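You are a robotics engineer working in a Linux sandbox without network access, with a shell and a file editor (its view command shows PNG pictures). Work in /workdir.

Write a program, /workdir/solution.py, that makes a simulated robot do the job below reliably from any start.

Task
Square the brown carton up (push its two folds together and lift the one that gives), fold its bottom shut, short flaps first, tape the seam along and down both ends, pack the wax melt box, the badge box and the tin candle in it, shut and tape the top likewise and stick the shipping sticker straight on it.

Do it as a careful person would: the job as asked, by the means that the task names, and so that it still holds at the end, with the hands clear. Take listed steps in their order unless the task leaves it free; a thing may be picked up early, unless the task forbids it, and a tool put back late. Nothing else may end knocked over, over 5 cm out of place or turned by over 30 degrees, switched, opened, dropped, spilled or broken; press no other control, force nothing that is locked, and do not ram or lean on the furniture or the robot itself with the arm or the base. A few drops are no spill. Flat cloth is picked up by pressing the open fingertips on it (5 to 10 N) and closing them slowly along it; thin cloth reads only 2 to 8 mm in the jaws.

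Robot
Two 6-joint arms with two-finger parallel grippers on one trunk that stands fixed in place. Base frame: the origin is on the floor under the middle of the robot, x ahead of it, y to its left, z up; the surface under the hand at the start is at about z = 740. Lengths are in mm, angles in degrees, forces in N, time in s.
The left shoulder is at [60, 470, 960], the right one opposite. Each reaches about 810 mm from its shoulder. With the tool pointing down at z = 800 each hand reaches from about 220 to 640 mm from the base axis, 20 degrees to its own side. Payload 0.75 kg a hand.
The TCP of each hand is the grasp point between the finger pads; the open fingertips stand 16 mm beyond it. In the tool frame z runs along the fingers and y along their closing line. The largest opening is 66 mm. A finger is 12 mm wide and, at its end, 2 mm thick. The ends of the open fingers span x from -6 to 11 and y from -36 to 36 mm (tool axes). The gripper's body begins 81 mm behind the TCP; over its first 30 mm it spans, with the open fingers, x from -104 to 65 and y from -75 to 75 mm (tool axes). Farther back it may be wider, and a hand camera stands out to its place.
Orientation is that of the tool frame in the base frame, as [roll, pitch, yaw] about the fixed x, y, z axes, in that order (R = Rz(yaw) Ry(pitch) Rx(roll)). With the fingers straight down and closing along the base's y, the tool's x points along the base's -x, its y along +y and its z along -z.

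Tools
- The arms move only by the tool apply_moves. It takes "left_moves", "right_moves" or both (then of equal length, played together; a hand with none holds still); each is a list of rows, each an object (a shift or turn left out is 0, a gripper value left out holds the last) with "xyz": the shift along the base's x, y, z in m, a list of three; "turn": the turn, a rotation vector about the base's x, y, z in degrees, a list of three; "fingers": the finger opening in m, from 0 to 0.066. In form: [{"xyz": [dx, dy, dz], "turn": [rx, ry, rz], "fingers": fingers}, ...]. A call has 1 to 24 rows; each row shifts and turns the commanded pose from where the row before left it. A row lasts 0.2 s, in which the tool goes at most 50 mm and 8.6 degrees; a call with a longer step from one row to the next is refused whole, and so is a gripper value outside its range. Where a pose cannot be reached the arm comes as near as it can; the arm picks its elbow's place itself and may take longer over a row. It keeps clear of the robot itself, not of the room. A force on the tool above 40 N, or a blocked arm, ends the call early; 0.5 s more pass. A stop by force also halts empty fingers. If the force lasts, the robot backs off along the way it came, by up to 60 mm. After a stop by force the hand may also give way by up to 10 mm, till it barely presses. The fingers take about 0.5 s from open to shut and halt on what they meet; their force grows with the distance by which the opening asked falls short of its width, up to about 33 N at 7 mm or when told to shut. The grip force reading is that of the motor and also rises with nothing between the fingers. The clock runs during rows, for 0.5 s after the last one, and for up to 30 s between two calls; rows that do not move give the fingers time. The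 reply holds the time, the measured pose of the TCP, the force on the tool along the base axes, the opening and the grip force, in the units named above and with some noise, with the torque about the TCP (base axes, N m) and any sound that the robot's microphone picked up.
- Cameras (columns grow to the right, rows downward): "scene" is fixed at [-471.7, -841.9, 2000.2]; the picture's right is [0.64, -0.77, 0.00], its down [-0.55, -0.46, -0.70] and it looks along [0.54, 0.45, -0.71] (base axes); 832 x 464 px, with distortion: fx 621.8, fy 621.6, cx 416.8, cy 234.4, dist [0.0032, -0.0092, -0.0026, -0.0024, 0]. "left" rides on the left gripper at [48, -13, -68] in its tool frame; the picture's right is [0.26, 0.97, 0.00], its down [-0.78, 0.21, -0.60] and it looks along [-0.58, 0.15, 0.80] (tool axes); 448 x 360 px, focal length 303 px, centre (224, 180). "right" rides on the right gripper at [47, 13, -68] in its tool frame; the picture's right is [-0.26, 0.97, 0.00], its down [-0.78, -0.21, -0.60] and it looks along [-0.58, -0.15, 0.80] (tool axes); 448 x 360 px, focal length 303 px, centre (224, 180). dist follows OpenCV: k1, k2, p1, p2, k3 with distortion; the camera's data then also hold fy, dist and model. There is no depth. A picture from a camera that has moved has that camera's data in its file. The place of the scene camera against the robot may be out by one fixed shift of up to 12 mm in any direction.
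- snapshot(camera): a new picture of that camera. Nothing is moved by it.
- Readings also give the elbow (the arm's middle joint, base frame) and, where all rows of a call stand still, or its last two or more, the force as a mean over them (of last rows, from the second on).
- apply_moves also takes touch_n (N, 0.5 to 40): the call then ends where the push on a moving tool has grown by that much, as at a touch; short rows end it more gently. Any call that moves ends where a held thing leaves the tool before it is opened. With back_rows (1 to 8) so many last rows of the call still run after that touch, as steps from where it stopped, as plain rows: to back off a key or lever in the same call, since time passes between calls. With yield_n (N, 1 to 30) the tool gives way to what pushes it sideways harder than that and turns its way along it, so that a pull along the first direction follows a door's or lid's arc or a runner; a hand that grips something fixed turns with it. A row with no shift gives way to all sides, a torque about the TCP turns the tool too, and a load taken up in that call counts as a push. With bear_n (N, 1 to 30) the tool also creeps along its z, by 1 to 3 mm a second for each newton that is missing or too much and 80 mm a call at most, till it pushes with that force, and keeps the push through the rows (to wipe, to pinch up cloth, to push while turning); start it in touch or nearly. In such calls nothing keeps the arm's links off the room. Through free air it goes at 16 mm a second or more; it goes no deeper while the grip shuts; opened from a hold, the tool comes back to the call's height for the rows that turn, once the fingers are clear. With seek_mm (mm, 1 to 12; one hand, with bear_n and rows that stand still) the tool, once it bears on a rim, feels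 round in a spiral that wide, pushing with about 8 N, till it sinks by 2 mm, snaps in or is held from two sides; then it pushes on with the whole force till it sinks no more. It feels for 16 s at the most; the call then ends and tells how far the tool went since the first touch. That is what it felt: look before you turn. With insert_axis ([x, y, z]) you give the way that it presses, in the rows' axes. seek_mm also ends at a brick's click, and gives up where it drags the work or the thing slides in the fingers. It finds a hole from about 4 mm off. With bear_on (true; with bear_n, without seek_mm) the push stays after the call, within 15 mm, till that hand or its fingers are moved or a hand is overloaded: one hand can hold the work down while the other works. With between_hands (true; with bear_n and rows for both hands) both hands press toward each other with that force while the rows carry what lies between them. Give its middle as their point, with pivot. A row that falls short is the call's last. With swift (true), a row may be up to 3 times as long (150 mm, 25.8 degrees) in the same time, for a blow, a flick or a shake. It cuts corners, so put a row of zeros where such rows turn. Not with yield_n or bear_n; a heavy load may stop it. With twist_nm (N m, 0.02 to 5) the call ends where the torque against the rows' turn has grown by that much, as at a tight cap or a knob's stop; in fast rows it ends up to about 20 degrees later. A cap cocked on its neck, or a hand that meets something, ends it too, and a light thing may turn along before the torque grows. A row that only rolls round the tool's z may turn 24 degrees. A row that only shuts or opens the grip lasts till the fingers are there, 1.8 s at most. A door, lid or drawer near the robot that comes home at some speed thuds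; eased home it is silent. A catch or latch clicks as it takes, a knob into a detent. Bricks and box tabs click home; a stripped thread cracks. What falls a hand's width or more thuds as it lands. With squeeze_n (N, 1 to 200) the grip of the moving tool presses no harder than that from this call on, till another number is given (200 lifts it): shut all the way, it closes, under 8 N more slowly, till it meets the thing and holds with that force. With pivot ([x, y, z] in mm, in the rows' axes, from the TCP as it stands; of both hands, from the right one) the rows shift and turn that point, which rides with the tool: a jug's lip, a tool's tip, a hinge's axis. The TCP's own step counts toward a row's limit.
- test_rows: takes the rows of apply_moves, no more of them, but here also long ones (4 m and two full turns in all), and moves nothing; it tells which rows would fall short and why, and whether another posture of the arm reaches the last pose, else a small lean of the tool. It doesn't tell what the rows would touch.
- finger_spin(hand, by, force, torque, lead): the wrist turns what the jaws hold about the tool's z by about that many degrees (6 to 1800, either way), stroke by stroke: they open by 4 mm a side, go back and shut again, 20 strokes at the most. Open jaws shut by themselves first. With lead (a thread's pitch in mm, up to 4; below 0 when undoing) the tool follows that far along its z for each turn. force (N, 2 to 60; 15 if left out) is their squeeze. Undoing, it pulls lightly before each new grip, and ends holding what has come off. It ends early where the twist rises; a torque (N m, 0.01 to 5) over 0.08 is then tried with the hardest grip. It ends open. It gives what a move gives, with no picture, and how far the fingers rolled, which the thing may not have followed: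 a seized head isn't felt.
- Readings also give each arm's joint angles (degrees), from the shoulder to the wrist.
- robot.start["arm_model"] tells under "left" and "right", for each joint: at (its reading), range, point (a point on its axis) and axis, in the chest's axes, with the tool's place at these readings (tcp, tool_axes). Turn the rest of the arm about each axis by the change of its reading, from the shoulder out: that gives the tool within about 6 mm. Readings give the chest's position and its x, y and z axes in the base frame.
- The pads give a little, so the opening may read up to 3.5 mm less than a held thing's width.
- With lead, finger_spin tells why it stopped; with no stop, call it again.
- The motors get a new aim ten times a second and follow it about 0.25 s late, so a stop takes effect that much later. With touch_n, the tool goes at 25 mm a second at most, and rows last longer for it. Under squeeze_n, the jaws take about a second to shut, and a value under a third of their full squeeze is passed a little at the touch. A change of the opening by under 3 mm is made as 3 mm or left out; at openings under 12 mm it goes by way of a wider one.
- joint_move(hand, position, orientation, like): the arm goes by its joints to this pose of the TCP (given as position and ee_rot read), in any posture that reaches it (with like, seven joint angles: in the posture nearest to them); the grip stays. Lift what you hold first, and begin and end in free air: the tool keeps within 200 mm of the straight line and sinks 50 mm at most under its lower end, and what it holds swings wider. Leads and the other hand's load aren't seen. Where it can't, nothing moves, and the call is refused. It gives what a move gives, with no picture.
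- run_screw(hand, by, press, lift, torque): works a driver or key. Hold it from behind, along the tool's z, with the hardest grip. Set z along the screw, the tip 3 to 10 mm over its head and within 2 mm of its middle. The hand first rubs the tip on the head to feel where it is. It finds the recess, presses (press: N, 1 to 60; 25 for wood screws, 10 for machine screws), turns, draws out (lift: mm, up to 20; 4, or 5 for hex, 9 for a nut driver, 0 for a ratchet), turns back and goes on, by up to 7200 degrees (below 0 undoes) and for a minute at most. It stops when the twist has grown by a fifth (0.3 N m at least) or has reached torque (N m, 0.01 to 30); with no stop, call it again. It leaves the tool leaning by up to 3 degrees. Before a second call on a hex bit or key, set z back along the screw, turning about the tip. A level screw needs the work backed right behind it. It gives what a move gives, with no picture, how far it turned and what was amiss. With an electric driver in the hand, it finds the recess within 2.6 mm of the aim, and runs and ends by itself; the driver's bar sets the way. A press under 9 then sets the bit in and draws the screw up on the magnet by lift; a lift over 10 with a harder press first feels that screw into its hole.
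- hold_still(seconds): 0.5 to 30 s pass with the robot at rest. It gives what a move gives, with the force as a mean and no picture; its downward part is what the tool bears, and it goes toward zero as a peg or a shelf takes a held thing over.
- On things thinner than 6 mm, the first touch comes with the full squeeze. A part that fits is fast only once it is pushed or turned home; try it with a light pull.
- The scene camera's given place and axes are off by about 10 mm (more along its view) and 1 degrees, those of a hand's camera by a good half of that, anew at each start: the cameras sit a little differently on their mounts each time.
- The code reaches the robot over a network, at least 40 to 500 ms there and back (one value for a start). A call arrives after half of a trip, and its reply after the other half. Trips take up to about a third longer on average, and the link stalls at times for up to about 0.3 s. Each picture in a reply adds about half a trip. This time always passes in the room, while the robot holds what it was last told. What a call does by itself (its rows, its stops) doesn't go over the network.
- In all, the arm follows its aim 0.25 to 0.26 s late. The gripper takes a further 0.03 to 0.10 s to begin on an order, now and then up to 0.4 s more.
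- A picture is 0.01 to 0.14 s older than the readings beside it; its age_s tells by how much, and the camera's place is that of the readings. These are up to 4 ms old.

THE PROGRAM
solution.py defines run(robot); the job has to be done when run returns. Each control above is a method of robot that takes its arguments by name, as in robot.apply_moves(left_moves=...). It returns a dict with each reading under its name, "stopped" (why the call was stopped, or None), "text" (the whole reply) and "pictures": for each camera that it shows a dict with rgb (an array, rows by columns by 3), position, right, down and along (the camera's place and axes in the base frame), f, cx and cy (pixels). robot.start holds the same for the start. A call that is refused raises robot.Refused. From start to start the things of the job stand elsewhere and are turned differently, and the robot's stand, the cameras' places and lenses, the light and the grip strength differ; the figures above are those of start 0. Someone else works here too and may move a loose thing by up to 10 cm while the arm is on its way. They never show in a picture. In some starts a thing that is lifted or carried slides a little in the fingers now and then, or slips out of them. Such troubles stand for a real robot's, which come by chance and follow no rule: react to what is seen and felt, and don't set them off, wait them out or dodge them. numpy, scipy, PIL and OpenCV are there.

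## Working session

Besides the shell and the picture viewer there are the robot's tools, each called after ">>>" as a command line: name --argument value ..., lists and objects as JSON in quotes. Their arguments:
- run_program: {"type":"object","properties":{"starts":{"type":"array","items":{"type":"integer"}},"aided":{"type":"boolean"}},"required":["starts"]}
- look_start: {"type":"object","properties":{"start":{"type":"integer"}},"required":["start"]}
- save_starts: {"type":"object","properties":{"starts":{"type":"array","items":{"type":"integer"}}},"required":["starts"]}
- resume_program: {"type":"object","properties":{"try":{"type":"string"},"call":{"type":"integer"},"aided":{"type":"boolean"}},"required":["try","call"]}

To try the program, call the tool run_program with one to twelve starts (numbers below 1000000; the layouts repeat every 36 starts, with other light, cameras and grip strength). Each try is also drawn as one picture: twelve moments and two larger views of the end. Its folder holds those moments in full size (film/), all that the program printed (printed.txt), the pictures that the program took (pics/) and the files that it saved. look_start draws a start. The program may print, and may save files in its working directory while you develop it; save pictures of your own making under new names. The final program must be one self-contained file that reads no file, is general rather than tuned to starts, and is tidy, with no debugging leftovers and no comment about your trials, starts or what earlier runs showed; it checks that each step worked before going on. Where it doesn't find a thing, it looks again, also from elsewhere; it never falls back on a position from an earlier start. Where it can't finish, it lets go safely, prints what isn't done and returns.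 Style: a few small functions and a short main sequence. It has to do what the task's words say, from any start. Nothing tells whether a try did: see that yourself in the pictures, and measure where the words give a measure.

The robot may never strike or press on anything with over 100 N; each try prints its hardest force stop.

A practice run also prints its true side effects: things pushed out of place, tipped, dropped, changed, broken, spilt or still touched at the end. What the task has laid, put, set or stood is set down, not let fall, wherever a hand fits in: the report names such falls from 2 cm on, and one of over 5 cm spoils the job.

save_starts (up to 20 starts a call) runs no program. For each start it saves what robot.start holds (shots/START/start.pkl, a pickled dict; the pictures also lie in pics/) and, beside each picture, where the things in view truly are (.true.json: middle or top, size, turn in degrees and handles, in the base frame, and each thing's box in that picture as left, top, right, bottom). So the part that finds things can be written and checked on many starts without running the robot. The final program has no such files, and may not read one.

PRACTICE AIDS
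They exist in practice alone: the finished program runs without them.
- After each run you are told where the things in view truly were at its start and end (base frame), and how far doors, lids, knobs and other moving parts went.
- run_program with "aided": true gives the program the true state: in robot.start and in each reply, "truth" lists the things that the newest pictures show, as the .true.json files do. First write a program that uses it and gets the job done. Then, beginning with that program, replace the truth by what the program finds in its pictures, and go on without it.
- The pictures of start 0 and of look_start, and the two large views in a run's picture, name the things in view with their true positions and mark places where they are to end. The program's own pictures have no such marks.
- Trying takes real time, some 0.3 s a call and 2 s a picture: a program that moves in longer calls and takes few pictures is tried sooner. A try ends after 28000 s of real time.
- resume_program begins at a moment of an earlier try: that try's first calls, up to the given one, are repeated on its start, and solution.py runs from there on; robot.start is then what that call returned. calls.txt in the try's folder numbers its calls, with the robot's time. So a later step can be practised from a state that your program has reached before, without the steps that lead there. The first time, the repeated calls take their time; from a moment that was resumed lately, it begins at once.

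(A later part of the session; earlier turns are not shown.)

```bash
cd /workdir; ls; ls src tools; wc -l src/*
```

```text
pics
runs
shots
solution.py
src
start0
tools
view
src:
p1_geometry.py
p2_arms.py
p3_vision.py
p4_things.py
p5_steps.py

tools:
base.py
base_old.py
bd
cal1.py
cal2.py
colstat.py
crop.py
dev.py
dry
e1.py
e10.py
e11.py
e12.py
e13.py
e14.py
e15.py
e16.py
e17.py
e18.py
e19.py
e2.py
e20.py
e21.py
e22.py
e23.py
e24.py
e25.py
e26.py
e27.py
e28.py
e29.py
e3.py
e30.py
e31.py
e32.py
e33.py
e34.py
e35.py
e36.py
e37.py
e38.py
e39.py
e4.py
e40.py
e41.py
e42.py
e43.py
e44.py
e45.py
e46.py
e47.py
e48.py
e49.py
e5.py
e50.py
e51.py
e52.py
e53.py
e54.py
e55.py
e6.py
e7.py
e8.py
e9.py
fric.py
fric2.py
kfit.py
layouts.py
lg
mk
o2.py
off.py
ortho.py
sheet.py
show.py
tp.py
vis.py
x1.py
  108 src/p1_geometry.py
  207 src/p2_arms.py
  117 src/p3_vision.py
  254 src/p4_things.py
   37 src/p5_steps.py
  723 total
```

```bash
cd /workdir; cat src/p1_geometry.py src/p2_arms.py
```

```text
"""Erects, packs, tapes and labels the brown carton with two arms.

Lengths are in mm, angles in degrees and forces in N, all in the base frame.
"""
import itertools
from typing import NamedTuple

import cv2
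import numpy as np
from scipy.ndimage import binary_fill_holes, map_coordinates
from scipy.optimize import least_squares
from scipy.sparse import coo_matrix
from scipy.sparse.csgraph import connected_components
from scipy.spatial.transform import Rotation


class Trouble(Exception):
    """A step could not be done."""


# ---------------------------------------------------------------- geometry

def vec(*values):
    return np.array(values, float)


X, Y, UP = np.eye(3)
ZERO = np.zeros(3)
TABLE = 740.0
norm = np.linalg.norm


def unit(v):
    return np.asarray(v, float) / norm(v)


def sind(angle):
    return np.sin(np.radians(angle))


def cosd(angle):
    return np.cos(np.radians(angle))


def wrap(angle, period=360):
    return (angle + period / 2) % period - period / 2


def heading(angle):
    return vec(cosd(angle), sind(angle), 0)


def bearing(v):
    return np.degrees(np.arctan2(v[1], v[0]))


def rotation(vector):
    return cv2.Rodrigues(np.radians(vector))[0]


def rotvec(R):
    return Rotation.from_matrix(R).as_rotvec(degrees=True)


def frame(z, x):
    """The axes with this z whose x is nearest to the given one."""
    z = unit(z)
    x = unit(x - z * (x @ z))
    return np.c_[x, np.cross(z, x), z]


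def leaning(towards, angle):
    """The direction of downward fingers whose wrist leans towards one side."""
    return -towards * sind(angle) - UP * cosd(angle)


class Pose(NamedTuple):
    """A place and axes; for a hand, those of the point between its fingertips."""
    p: np.ndarray
    R: np.ndarray
    fingers: float = None
    push: np.ndarray = ZERO

    def moved(self, shift):
        return self._replace(p=self.p + shift)

    def opened(self, fingers):
        return self._replace(fingers=fingers)

    def pushing(self, push):
        return self._replace(push=push)

    def carry(self, local):
        return Pose(self.p + self.R @ local.p, self.R @ local.R)

    def inverse(self):
        return Pose(-self.R.T @ self.p, self.R.T)

    def towards(self, other, part):
        R = rotation(part * rotvec(other.R @ self.R.T)) @ self.R
        return Pose(self.p + part * (other.p - self.p), R, other.fingers,
                    self.push + part * (other.push - self.push))

    def steps_to(self, other, shift, turn):
        need = max(norm(other.p - self.p) / shift, norm(rotvec(other.R @ self.R.T)) / turn,
                   norm(other.push - self.push) / 3)
        return max(1, int(np.ceil(need - 1e-6)))


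# ---------------------------------------------------------------- arms

LIMITS = vec([-175, 175], [-104, 70], [2, 178], [-175, 175], [-105, 126], [-175, 175])
STIFFNESS = vec(72, 380, 300, 30, 115, 30)  # of the joints, N m per radian
UPPER_ARM, FOREARM, HAND, TIP = vec(60, 0, 300), 300, 216, 16
OPEN = 66


class Arm:
    """One arm's kinematics, with its calibration and its joints' sag, play and give."""

    def __init__(self, name, side, home):
        self.name, self.side, self.home = name, side, home
        self.shoulder = vec(60, 470 * side, 960)
        self.offsets, self.shift = np.zeros(6), ZERO
        self.mount = None
        self.drop_load()

    def drop_load(self):
        self.tool, self.weight, self.centre = ZERO, 0, ZERO

    def forward(self, q):
        R = rotation(-self.side * q[0] * UP) @ rotation(q[1] * Y)
        p = self.shoulder + R @ UPPER_ARM
        R = R @ rotation(q[2] * Y)
        p = p + FOREARM * R[:, 2]
        R = R @ rotation(-self.side * q[3] * UP) @ rotation(q[4] * Y) @ rotation(-self.side * q[5] * UP)
        return Pose(p + HAND * R[:, 2], R)

    def inverse(self, pose):
        """The joint angles of both wrist postures, or none beyond reach."""
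        wrist = pose.p - HAND * pose.R[:, 2] - self.shoulder
        upper, kink = norm(UPPER_ARM), np.arctan2(UPPER_ARM[0], UPPER_ARM[2])
        cosine = (wrist @ wrist - upper ** 2 - FOREARM ** 2) / (2 * upper * FOREARM)
        if abs(cosine) > 1:
            return []
        bend = np.arccos(cosine)
        lift = (np.arctan2(norm(wrist[:2]), wrist[2])
                - np.arctan2(FOREARM * np.sin(bend), upper + FOREARM * cosine))
        swing, lift, bend = bearing(wrist), np.degrees(lift - kink), np.degrees(bend + kink)
        M = (rotation(swing * UP) @ rotation((lift + bend) * Y)).T @ pose.R
        first, last = bearing(M[:, 2]), bearing(M[2] * [-1, 1, 1])
        tilt = np.degrees(np.arccos(np.clip(M[2, 2], -1, 1)))
        signs = vec(-self.side, 1, 1, -self.side, 1, -self.side)
        return [wrap(signs * vec(swing, lift, bend, first + flip, sign * tilt, last + flip))
                for flip, sign in ((0, 1), (180, -1))]

    def true(self, q):
        return self.forward(q + self.offsets).moved(self.shift)

    def postures(self, pose):
        return [q - self.offsets for q in self.inverse(pose.moved(-self.shift))]

    def nearest(self, options, q):
        if not options:
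            raise Trouble(f"a place is out of the {self.name} arm's reach")
        return min((q + wrap(option - q) for option in options), key=lambda option: abs(option - q).sum())

    def ease(self, path, q):
        """How far the joints stay from their ends and from a straight wrist or elbow along a path."""
        worst = np.inf
        for a, b in zip(path[:1] + path, path):
            count = a.steps_to(b, 50, 12)
            for k in range(1, count + 1):
                options = self.postures(a.towards(b, k / count))
                if not options:
                    return -999
                q = self.nearest(options, q)
                worst = min(worst, (q - LIMITS[:, 0]).min(), (LIMITS[:, 1] - q).min(), abs(q[4]) - 8, q[2] - 25)
        return worst

    def best_posture(self, path):
        """The ease of the path and the joint angles to begin it with."""
        options = [(self.ease(path, q), q) for q in self.postures(path[0])]
        return max(options, key=lambda option: option[0], default=(-999, None))

    def sag_and_play(self, q):
        pose = self.forward(q)
        reach = norm((pose.p - 116 * pose.R[:, 2] - self.shoulder)[:2]) / 1000
        return vec(0, 2.4 * reach, .4, 0, 0, 0), vec(.12, .33 + 1.05 * reach, .3, .2, .25, .12)

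    def give(self, q, pose):
        """How far the joints give under the pose's push and the load's weight."""
        force = pose.push + self.weight * UP
        if not force.any():
            return 0
        torque = np.cross(pose.R @ self.tool, pose.push) + np.cross(pose.R @ self.centre, self.weight * UP)
        here = self.forward(q)
        nudged = [self.forward(q + .01 * joint) for joint in np.eye(6)]
        work = vec(*[force @ (n.p - here.p) + torque @ np.radians(rotvec(n.R @ here.R.T)) for n in nudged])
        return np.degrees(work / 1000 / np.radians(.01) / STIFFNESS)

    def read(self, reply):
        R = Rotation.from_euler("xyz", reply[self.name + "_ee_rot"], degrees=True).as_matrix()
        tips = Pose(reply[self.name + "_position"] + TIP * R[:, 2], R)
        rough = np.delete(reply[self.name + "_joint angles"], 2)
        self.q = self.nearest(self.inverse(tips), rough) if rough[2] > 25 and abs(rough[4]) > 8 else rough
        self.pose = self.true(self.q)
        self.force = vec(*reply[self.name + "_contact_force"])
        self.torque = vec(*reply[self.name + "_ft_torque"])
        self.opening = reply[self.name + "_opening"]

    def settle(self, sent=None):
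        """Takes the present pose as the goal, after a stop or a move by the joints."""
        self.goal, self.wanted, self.turned_at = self.pose, self.q, self.q
        self.way, self.travel, self.bias = np.zeros((3, 6))
        self.sent = sent or self.forward(self.q)

    def command(self, pose):
        """What must be sent for the hand to come to rest at the pose, with its push."""
        q = self.wanted = self.nearest(self.postures(pose), self.wanted)
        change = q - self.turned_at
        moves = abs(change) > .1
        self.travel = np.where(moves, self.travel * (np.sign(change) == self.way) + abs(change), self.travel)
        self.way = np.where(moves, np.sign(change), self.way)
        self.turned_at = np.where(moves, q, self.turned_at)
        sag, play = self.sag_and_play(q)
        return self.forward(q - sag - self.bias + play * self.way + self.give(q, pose))

    def rows_to(self, target, count, fingers):
        tcp = [pose.p - TIP * pose.R[:, 2] for pose in (self.sent, target)]
        row = {"xyz": list((tcp[1] - tcp[0]) / count / 1000), "turn": list(rotvec(target.R @ self.sent.R.T) / count)}
        if fingers is not None:
            row["fingers"] = fingers / 1000
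        self.sent = target
        return [row] * count

    def learn(self):
        """Corrects for what is left of the error after a move through free air."""
        error = self.q - self.wanted
        if abs(error).max() < 1.5:
            self.bias = np.clip(self.bias + .7 * error * (self.travel > .8), -.8, .8)

    @property
    def lag(self):
        return self.goal.p - self.pose.p


class Rig:
    """The robot: moves its arms along paths of poses and takes pictures."""

    def __init__(self, robot):
        self.robot, self.heard = robot, ""
        self.left = Arm("left", 1, vec(330, 230, 1020))
        self.right = Arm("right", -1, vec(330, -440, 1020))
        self.arms = (self.left, self.right)
        self.scene_error = np.zeros(6)
        self.take(robot.start)
        for arm in self.arms:
            arm.settle()
            picture = robot.start["pictures"][arm.name]
            arm.given_mount = arm.mount = arm.forward(arm.q).inverse().carry(camera_pose(picture))

    def take(self, reply):
        for arm in self.arms:
            arm.read(reply)
        self.heard += " ".join(line for line in reply["text"].split("\n") if line.startswith("heard"))

    def move(self, paths, step=40, turn=7, free=False, **options):
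        """Plays equally long paths for one or both arms; gives the reason if they end early."""
        rows = {arm: [] for arm in paths}
        for poses in zip(*paths.values()):
            count = max(arm.goal.steps_to(pose, step, turn) for arm, pose in zip(paths, poses))
            for k in range(1, count + 1):
                targets = [arm.command(arm.goal.towards(pose, k / count)) for arm, pose in zip(paths, poses)]
                split = max(arm.sent.steps_to(target, 46, 8.3) for arm, target in zip(paths, targets))
                for arm, pose, target in zip(paths, poses, targets):
                    rows[arm] += arm.rows_to(target, split, pose.fingers)
            for arm, pose in zip(paths, poses):
                arm.goal = pose.opened(None)
        for first in range(0, max(map(len, rows.values())), 24):
            batch = {arm.name + "_moves": rows[arm][first:first + 24] for arm in rows}
            reply = self.robot.apply_moves(**batch, **options)
            self.take(reply)
            stop = reply["stopped"] or ("out of reach" if "out of reach" in reply["text"] else None)
            if stop:
                for arm in self.arms if "measured one" in reply["text"] else paths:
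                    arm.settle()
                return stop
        if free:
            for arm in paths:
                arm.learn()
        return None

    def go(self, arm, *path, **options):
        return self.move({arm: path}, **options)

    def grip(self, arm, fingers, **options):
        return self.go(arm, *[arm.goal.opened(fingers)] * 5, **options)

    def wait(self, seconds):
        self.take(self.robot.hold_still(seconds=seconds))

    def jump(self, arm, q):
        """Goes by the joints, which is safe only high above the table."""
        sent = arm.forward(q - arm.sag_and_play(q)[0])
        angles = Rotation.from_matrix(sent.R).as_euler("xyz", degrees=True)
        self.take(self.robot.joint_move(hand=arm.name, position=list(sent.p - TIP * sent.R[:, 2]),
                                        orientation=list(angles), like=list(np.insert(q, 2, 0))))
        arm.settle(sent)

    def view(self, arm=None):
        """A new picture from that arm's camera, or else from the scene camera."""
        name = arm.name if arm else "scene"
        return View(self, arm, self.robot.snapshot(camera=name)["pictures"][name])
```

```bash
cd /workdir; cat src/p3_vision.py src/p4_things.py src/p5_steps.py
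```

```text
# ---------------------------------------------------------------- cameras

def camera_pose(picture):
    return Pose(vec(*picture["position"]), frame(vec(*picture["along"]), vec(*picture["right"])))


def nudge(pose, error):
    return pose.carry(Pose(error[:3], rotation(error[3:])))


class View:
    """A picture with the calibrated place of its camera."""

    def __init__(self, rig, arm, picture):
        self.rig, self.arm, self.q = rig, arm, arm.q if arm else None
        self.rgb, self.given = picture["rgb"], camera_pose(picture)
        self.focal = vec(picture["f"], picture.get("fy", picture["f"]))
        self.middle = vec(picture["cx"], picture["cy"]) - .5
        self.distortion = vec(*picture.get("dist", [0] * 5))
        self.layers = None
        self.place()

    def place(self):
        arm = self.arm
        self.camera = arm.true(self.q).carry(arm.mount) if arm else nudge(self.given, self.rig.scene_error)

    def project(self, points):
        local = (points - self.camera.p) @ self.camera.R
        x, y = np.moveaxis(local[..., :2] / np.maximum(local[..., 2:], 1), -1, 0)
        k1, k2, p1, p2, k3 = self.distortion
        r = np.minimum(x * x + y * y, 1.5)
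        bent = [x * k + 2 * p1 * x * y + p2 * (r + 2 * x * x), y * k + 2 * p2 * x * y + p1 * (r + 2 * y * y)]
        return self.middle + self.focal * np.stack(bent, -1)

    def local_rays(self, pixels):
        flat = cv2.undistortPoints(((pixels - self.middle) / self.focal).reshape(-1, 1, 2), np.eye(3), self.distortion)
        rays = np.c_[flat[:, 0], np.ones(len(flat))]
        return rays / norm(rays, axis=1)[:, None]


def features(view):
    grey = cv2.cvtColor(view.rgb, cv2.COLOR_RGB2GRAY)
    bright = cv2.blur(grey, (15, 15)) > .45 * np.percentile(grey, 85)
    finder = cv2.SIFT_create(1200, contrastThreshold=.02, enable_precise_upscale=True)
    keys, codes = finder.detectAndCompute(grey, np.uint8(bright))
    return np.array([key.pt for key in keys]).reshape(-1, 2), codes


def track_features(views):
    """Spots seen in three or more views: for each sighting its view, its spot and its ray."""
    found = [features(view) for view in views]
    first = np.cumsum([0] + [len(pixels) for pixels, _ in found])
    links = []
    for (i, (a, codes_a)), (j, (b, codes_b)) in itertools.combinations(enumerate(found), 2):
        if min(len(a), len(b)) < 12:
            continue
        pairs = np.array([(m.queryIdx, m.trainIdx) for m, n in cv2.BFMatcher().knnMatch(codes_a, codes_b, 2)
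                          if m.distance < .75 * n.distance and norm(a[m.queryIdx] - b[m.trainIdx]) > 3])
        if len(pairs) >= 12:
            agree = cv2.findHomography(a[pairs[:, 0]], b[pairs[:, 1]], cv2.RANSAC, 2)[1].ravel() > 0
            if agree.sum() >= 12:
                links += list(pairs[agree] + first[[i, j]])
    if not links:
        raise Trouble("no printed surface in view to calibrate the cameras on")
    graph = coo_matrix((np.ones(len(links)), np.array(links).T), shape=(first[-1], first[-1]))
    spot = connected_components(graph, directed=False)[1]
    seen_in = np.repeat(np.arange(len(views)), np.diff(first))
    rays = np.vstack([view.local_rays(pixels) for view, (pixels, _) in zip(views, found) if len(pixels)])
    keep = np.bincount(spot)[spot] >= 3
    return seen_in[keep], np.unique(spot[keep], return_inverse=True)[1], rays[keep]


def triangulate(origins, rays, spot, weights):
    across = (np.eye(3) - rays[:, :, None] * rays[:, None]) * weights[:, None, None]
    left, right = np.zeros((spot.max() + 1, 3, 3)), np.zeros((spot.max() + 1, 3, 1))
    np.add.at(left, spot, across)
    np.add.at(right, spot, across @ origins[:, :, None])
    return np.linalg.solve(left + 1e-9 * np.eye(3), right)[..., 0]


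ARM_DOUBT = vec(1, .4, .4, 3, 2, 2, 8, 8, 8, 4, 4, 4, .5, .5, .5)  # joints, shoulder, camera mount
SCENE_DOUBT = vec(12, 12, 20, 1, 1, 1)


def calibrate(rig, views):
    """Finds the joint offsets and camera mounts that make all views agree; gives the spots seen."""
    seen_in, spot, local = track_features(views)
    doubt = np.r_[ARM_DOUBT, ARM_DOUBT, SCENE_DOUBT]
    weights = np.ones(len(spot))

    def misses(errors):
        for arm, error in zip(rig.arms, errors[:30].reshape(2, 15)):
            arm.offsets, arm.shift, arm.mount = error[:6], error[6:9], nudge(arm.given_mount, error[9:])
        rig.scene_error = errors[30:]
        for view in views:
            view.place()
        origins = np.array([view.camera.p for view in views])[seen_in]
        axes = np.array([view.camera.R for view in views])[seen_in]
        spots = triangulate(origins, np.einsum("nij,nj->ni", axes, local), spot, weights)
        sight = np.einsum("nji,nj->ni", axes, spots[spot] - origins)
        return 300 * (sight / norm(sight, axis=1)[:, None] - local)[:, :2], spots

    def cost(errors):
        pixels = misses(errors)[0] * np.sqrt(weights)[:, None]
        at_work = [arm.true(q).p - arm.forward(q).p for arm in rig.arms for q in [vec(45, 25, 90, 0, 65, 45)]]
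        return np.r_[pixels.ravel(), errors / doubt, np.ravel(at_work) / 2]

    errors = np.zeros(len(doubt))
    for tolerance in (6, 3, 1.5, 1, .7, .7, None):
        errors = least_squares(cost, errors, x_scale=doubt, max_nfev=4).x
        pixels, spots = misses(errors)
        if tolerance:
            weights = 1 / (1 + (norm(pixels, axis=1) / tolerance) ** 2) ** 2
    return spots[np.bincount(spot, weights) > 2]


# ---------------------------------------------------------------- finding things

COLOURS = {  # log(red / green) and log(green / blue), against those of the table
    "table": (0, 0), "white": (-.05, -.12), "wall": (-.2, -.08), "card": (.17, .23), "tape": (.38, .6),
    "red": (.95, .06), "yellow": (.18, .85), "pink": (.55, -.3), "teal": (-.55, -.14)}
TABLE_GRID = np.stack(np.meshgrid(np.arange(170., 700, 4), np.arange(-850., 460, 4), [TABLE], indexing="ij"), -1)[:, :, 0]


def tones(view):
    """For each pixel its two colour ratios and its brightness."""
    r, g, b = np.moveaxis(np.log(cv2.GaussianBlur(view.rgb.astype("f4"), (0, 0), .6) + 4), -1, 0)
    return np.dstack([r - g, g - b, np.maximum(np.maximum(r, g), b)])


def sample(image, pixels, outside=0):
    return map_coordinates(image, [pixels[..., 1], pixels[..., 0]], order=1, cval=outside)


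def table_tone(views):
    seen = np.vstack([np.stack([sample(layer, view.project(TABLE_GRID[::4, ::4])).ravel()
                                for layer in np.moveaxis(tones(view), -1, 0)], -1) for view in views])
    seen = seen[(seen[:, 2] > 0) & (abs(seen[:, 0] - .04) < .12) & (abs(seen[:, 1] - .11) < .12)]
    return np.median(seen[seen[:, 2] > np.percentile(seen[:, 2], 90) - .25], axis=0)


def paint(view):
    """How far each pixel belongs to each colour; 'dark' is the robot, or the feeder."""
    if view.layers is None:
        tone = tones(view) - view.rig.table_tones[view.arm]
        far = np.stack([norm(tone[..., :2] - colour, axis=-1) for colour in COLOURS.values()])
        share = np.exp((far.min(0) - far) / .06).astype("f4")
        view.layers = dict(zip(COLOURS, share / share.sum(0)))
        grey = view.layers["table"] + view.layers["white"] + view.layers["wall"]
        dark = np.clip((-.5 - .7 * (1 - grey) - tone[..., 2]) / .35, 0, 1).astype("f4")
        view.layers = {name: layer * (1 - dark) for name, layer in view.layers.items()}
        view.layers.update(dark=dark, light=tone[..., 2])
    return view.layers


def masks(view, colours):
    """Where the colours show, with the print on them filled in, and where the robot hides the view."""
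    layers = paint(view)
    shown = sum(layers[name] for name in colours)
    if "dark" in colours:
        return shown, view.fingers
    print_on_it = binary_fill_holes(shown > .5) & (layers["white"] + layers["table"] > .3) * (colours[0] != "card")
    return np.maximum(shown, print_on_it), np.float32(cv2.blur(layers["dark"], (3, 3)) > .45)


def slab(corner, a, b, c):
    return corner + np.array(list(itertools.product((0, 1), repeat=3))) @ np.array([a, b, c])


def block(centre, size):
    return slab(centre - vec(*size) / 2, *np.diag(size))


def drum(centre, radius, height):
    return np.array([centre + radius * heading(a) + z * UP for a in range(0, 360, 18) for z in (-height / 2, height / 2)])


def outline(view, parts):
    """Marks along the parts' outer contour (as blends of two corners, with normals), and the area inside it."""
    height, width = view.rgb.shape[:2]
    inside, marks, first = np.zeros((height, width), np.uint8), [], 0
    for part in parts:
        corners = view.project(part)
        hull = cv2.convexHull(corners.astype("f4"), returnPoints=False)[:, 0]
        cv2.fillConvexPoly(inside, np.int32(np.clip(corners[hull], -3000, 3000) * 16), 1, shift=4)
        for a, b in zip(hull, np.roll(hull, -1)):
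            edge = corners[b] - corners[a]
            count = int(min(norm(edge) / 5 + .7, 60))
            marks += [(first + a, first + b, (k + .5) / count, *unit([edge[1], -edge[0]])) for k in range(count)]
        first += len(part)
    marks = np.reshape(marks, (-1, 5))
    beyond = mark_pixels(view, parts, marks) + 2.5 * marks[:, 3:]
    return marks[sample(inside, beyond, 1) == 0], inside


def mark_pixels(view, parts, marks):
    corners, blend = np.vstack(parts), marks[:, 2:3]
    return view.project(corners[marks[:, 0].astype(int)] * (1 - blend) + corners[marks[:, 1].astype(int)] * blend)


def find_edges(view, parts, shown, hidden, reach):
    """Searches across the contour for the colour's edge: the marks that found it, where, and how many could."""
    marks, inside = outline(view, parts)
    start, normals = mark_pixels(view, parts, marks), marks[:, 3:]
    reach = max(2, round(reach * view.focal[0] / norm(parts[0].mean(0) - view.camera.p)))
    steps = np.arange(-reach - 2, reach + 2.1, .5)
    line = start[:, None] + steps[:, None] * normals[:, None]
    value, blocked = sample(shown, line), sample(hidden, line, 1) > .3
    blocked = blocked[:, :-8] | blocked[:, 4:-4] | blocked[:, 8:]
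    drop = (value[:, :-8] - value[:, 8:] + value[:, 2:-6] - value[:, 6:-2]) * ~blocked
    best = np.argmax(drop * (1 - .3 * abs(steps[4:-4]) / reach), axis=1)
    near = drop ** 2 * (drop > 0) * (abs(np.arange(drop.shape[1]) - best[:, None]) <= 3)
    edge = start + normals * (near @ steps[4:-4] / (near.sum(1) + 1e-9))[:, None]
    found = drop[np.arange(len(drop)), best] > .8
    area = (inside > 0) & (hidden < .3)
    return marks[found], edge[found], ((~blocked[:, 2 * reach]).sum(), found.sum(), area.sum(), shown[area].sum())


def fit(shape, guess, doubt, views, colours, reaches=(20, 12, 7, 4, 2.5)):
    """The numbers that lay shape(numbers) on the colours' outline in all views, and how well it lies (0 to 1)."""
    layers = [masks(view, colours) for view in views]
    guess, doubt, errors = vec(*guess), vec(*doubt), np.zeros(len(guess))

    def misses(errors):
        parts = shape(guess + errors * doubt)
        off = [((mark_pixels(view, parts, marks) - edges) * marks[:, 3:]).sum(1)
               for view, (marks, edges, _) in zip(views, found)]
        return np.concatenate(off + [errors])

    for reach in reaches:
        parts = shape(guess + errors * doubt)
        found = [find_edges(view, parts, *pair, reach) for view, pair in zip(views, layers)]
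        errors = least_squares(misses, errors, loss="cauchy", f_scale=max(.7, reach / 5), max_nfev=8).x
    could, did, area, filled = np.sum([counts for _, _, counts in found], axis=0)
    return guess + errors * doubt, did / (could + 10) * filled / (area + 1)


def best_fit(shape, guesses, doubt, views, colours):
    rough = [fit(shape, guess, doubt, views, colours, (30, 20, 12, 5)) for guess in guesses]
    return fit(shape, max(rough, key=lambda result: result[1])[0], doubt, views, colours, (7, 4, 2.5))


def spot(views, colours, height, size):
    """The place over the table where most views show the colours."""
    votes, counts = 0, .5
    for view in views:
        shown, hidden = masks(view, colours)
        pixels = view.project(TABLE_GRID + height * UP)
        open_view = sample(hidden, pixels, 1) < .3
        votes, counts = votes + open_view * sample(shown, pixels), counts + open_view
    score = cv2.GaussianBlur(np.float32(votes / counts) ** 2, (0, 0), size / 12, borderType=cv2.BORDER_CONSTANT)
    return TABLE_GRID[np.unravel_index(np.argmax(score), score.shape)]


class Thing:
    """A rigid thing that lies on the table."""

    def __init__(self, name, colours, size, parts=None, period=180):
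        self.name, self.colours, self.size, self.period = name, colours, vec(*size), period
        self.parts = parts or [block(ZERO, size)]
        self.pose = None

    def lying(self, x, y, angle):
        return Pose(vec(x, y, TABLE + self.size[2] / 2), rotation(angle * UP))

    def parts_at(self, pose):
        return [pose.p + part @ pose.R.T for part in self.parts]

    def locate(self, views, near=None):
        """Fits the thing near a given pose, or anywhere; tells whether it was found."""
        if near:
            guesses = [(*near.p[:2], bearing(near.R[:, 0]))]
        else:
            centre = spot(views, self.colours, self.size[2] * .8, self.size[1])
            bulk = self.parts[0].mean(0)
            guesses = [(*(centre - rotation(a * UP) @ bulk)[:2], a) for a in range(0, self.period, 30)]
        numbers, quality = best_fit(lambda n: self.parts_at(self.lying(*n)), guesses, (30, 30, 30), views, self.colours)
        self.quality = quality
        if quality > .45:
            self.pose = self.lying(*numbers)
        return quality > .45


BOARD = 3.5
HALF_LENGTH, HALF_WIDTH = 106.75, 76.75  # from the carton's middle to its flaps' hinges
LONG_HINGE, SHORT_HINGE, FLAP = 51, 47, 75


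class Carton(NamedTuple):
    """The carton's state. Its flap angles are those of the upper end, counted inwards from upright."""
    x: float
    y: float
    angle: float
    skew: float = 90
    right: float = 0
    far: float = 0
    left: float = 0
    near: float = 0
    stance: str = "lying"  # then "inverted", then "upright"

    @property
    def u(self):
        """Along the seam, towards the 'far' short flap."""
        return heading(self.angle)

    @property
    def w(self):
        """Across the seam, towards the 'left' long flap."""
        return heading(self.angle + 90)

    @property
    def pose(self):
        lying = self.stance == "lying"
        height = {"lying": 75 * sind(self.skew) + BOARD, "inverted": LONG_HINGE + FLAP,
                  "upright": LONG_HINGE + BOARD / 2}[self.stance]
        return Pose(vec(self.x, self.y, TABLE + height), rotation(self.angle * UP) @ rotation(90 * lying * X))

    def at(self, along, across, height):
        """A point given from the middle of the shut top, or of the table under the lying carton."""
        level = TABLE if self.stance == "lying" else self.pose.p[2] + LONG_HINGE + BOARD / 2
        return vec(self.x, self.y, level + height) + along * self.u + across * self.w

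    def parts(self):
        slant = 75 * heading(self.skew)
        corners = [-105 * X - slant, 105 * X - slant, 105 * X + slant, -105 * X + slant]
        parts = []
        for k, upper in enumerate((self.right, self.far, self.left, self.near)):
            a, side = corners[k], corners[(k + 1) % 4] - corners[k]
            along, hinge = unit(side), (LONG_HINGE, SHORT_HINGE)[k % 2]
            out = np.cross(along, UP)
            parts.append(slab(a - hinge * UP, side, 2 * hinge * UP, BOARD * out))
            for end, fold in ((UP, upper), (-UP, 90 * (self.stance == "upright"))):
                face = out * cosd(fold) + end * sind(fold)
                root = a + 3 * along + hinge * end + BOARD / 2 * (out - face)
                parts.append(slab(root, side - 6 * along, FLAP * (end * cosd(fold) - out * sind(fold)), BOARD * face))
        pose = self.pose
        return [pose.p + part @ pose.R.T for part in parts]


def fit_carton(views, guesses, skew_doubt=15, flap_doubt=20):
    stance = guesses[0].stance
    doubt = (25, 25, 15, skew_doubt) + (flap_doubt,) * 4
    numbers, quality = best_fit(lambda n: Carton(*n, stance).parts(), [guess[:8] for guess in guesses],
                                doubt, views, ("card", "tape"))
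    return Carton(*numbers, stance), quality


def find_flat_carton(views):
    """Its outline gives its place; the slots between the upper layer's flaps tell which fold is which."""
    x, y, _ = spot(views, ("card",), 5, 250)
    carton, quality = fit_carton(views, [Carton(x, y, angle, 2) for angle in range(-180, 0, 30)], .01, .01)

    def slot_light(candidate):
        across = np.r_[-115:-55:6, 60:120:6]
        lines = np.array([[candidate.at(along, b, 9) for b in across] for along in range(-36, -23)])
        return sum((lambda light: light.min() - np.median(light))(sample(paint(view)["light"], view.project(lines)).mean(1))
                   for view in views)

    return min(carton, carton._replace(angle=wrap(carton.angle + 180)), key=slot_light), quality


def make_things():
    gun = [drum(vec(33, 9, 0), 53.5, 48), block(vec(-89, -17, 0), (128, 20, 30))]
    return (Thing("wax melt box", ("yellow",), (100, 52, 32)),
            Thing("badge box", ("pink",), (75, 50, 28)),
            Thing("tin candle", ("teal",), (54, 54, 36), [drum(ZERO, 27, 36)], 30),
            Thing("red tape gun", ("red", "tape"), (306, 107, 58), gun, 360),
            Thing("label feeder", ("dark",), (120, 118, 75), period=90))


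# ---------------------------------------------------------------- looking

def camera_postures(arm, eye, target, rolls=range(0, 360, 20)):
    """Joint angles that aim the camera from eye at target, for each roll that the arm can take."""
    level = frame(target - eye, np.cross(target - eye, UP))
    cameras = [Pose(eye, level @ rotation(roll * UP) @ rotation(-6 * X)) for roll in rolls]
    poses = [camera.carry(arm.mount.inverse()) for camera in cameras]
    return [q for pose in poses for q in arm.postures(pose) if arm.ease([pose], q) > 8]


def look(rig, arm, eye, target, **rolls):
    options = camera_postures(arm, eye, target, **rolls)
    if not options:
        return []
    rig.jump(arm, min(options, key=lambda q: abs(q - arm.q).max()))
    return [rig.view(arm)]


def survey(rig):
    """Looks over the table and calibrates the arms and cameras on the leaflet's print."""
    views = []
    for arm in rig.arms:
        views += look(rig, arm, vec(300, 420 * arm.side - 100, 1150), vec(700, -150, 850), rolls=[0])
    views.append(rig.view())
    leaflet = np.median(calibrate(rig, views), axis=0)
    for arm in rig.arms:
        for back, aside, height, roll in ((380, 60, 1100, 0), (400, 130, 1200, 90), (330, 200, 1060, 180),
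                                          (380, 100, 1030, 270), (300, 260, 1130, 45), (420, 220, 1090, -70)):
            eye = vec(max(leaflet[0] - back, 280), np.clip(leaflet[1], -200, 0) + aside * arm.side, height)
            views += look(rig, arm, eye, leaflet, rolls=[roll - 20, roll, roll + 20])
        for y in (30, 280) if arm is rig.left else (-220, -520):
            views += look(rig, arm, vec(340, y, 1130), vec(420, y, TABLE))
    views.append(rig.view())
    calibrate(rig, views)
    return views
```

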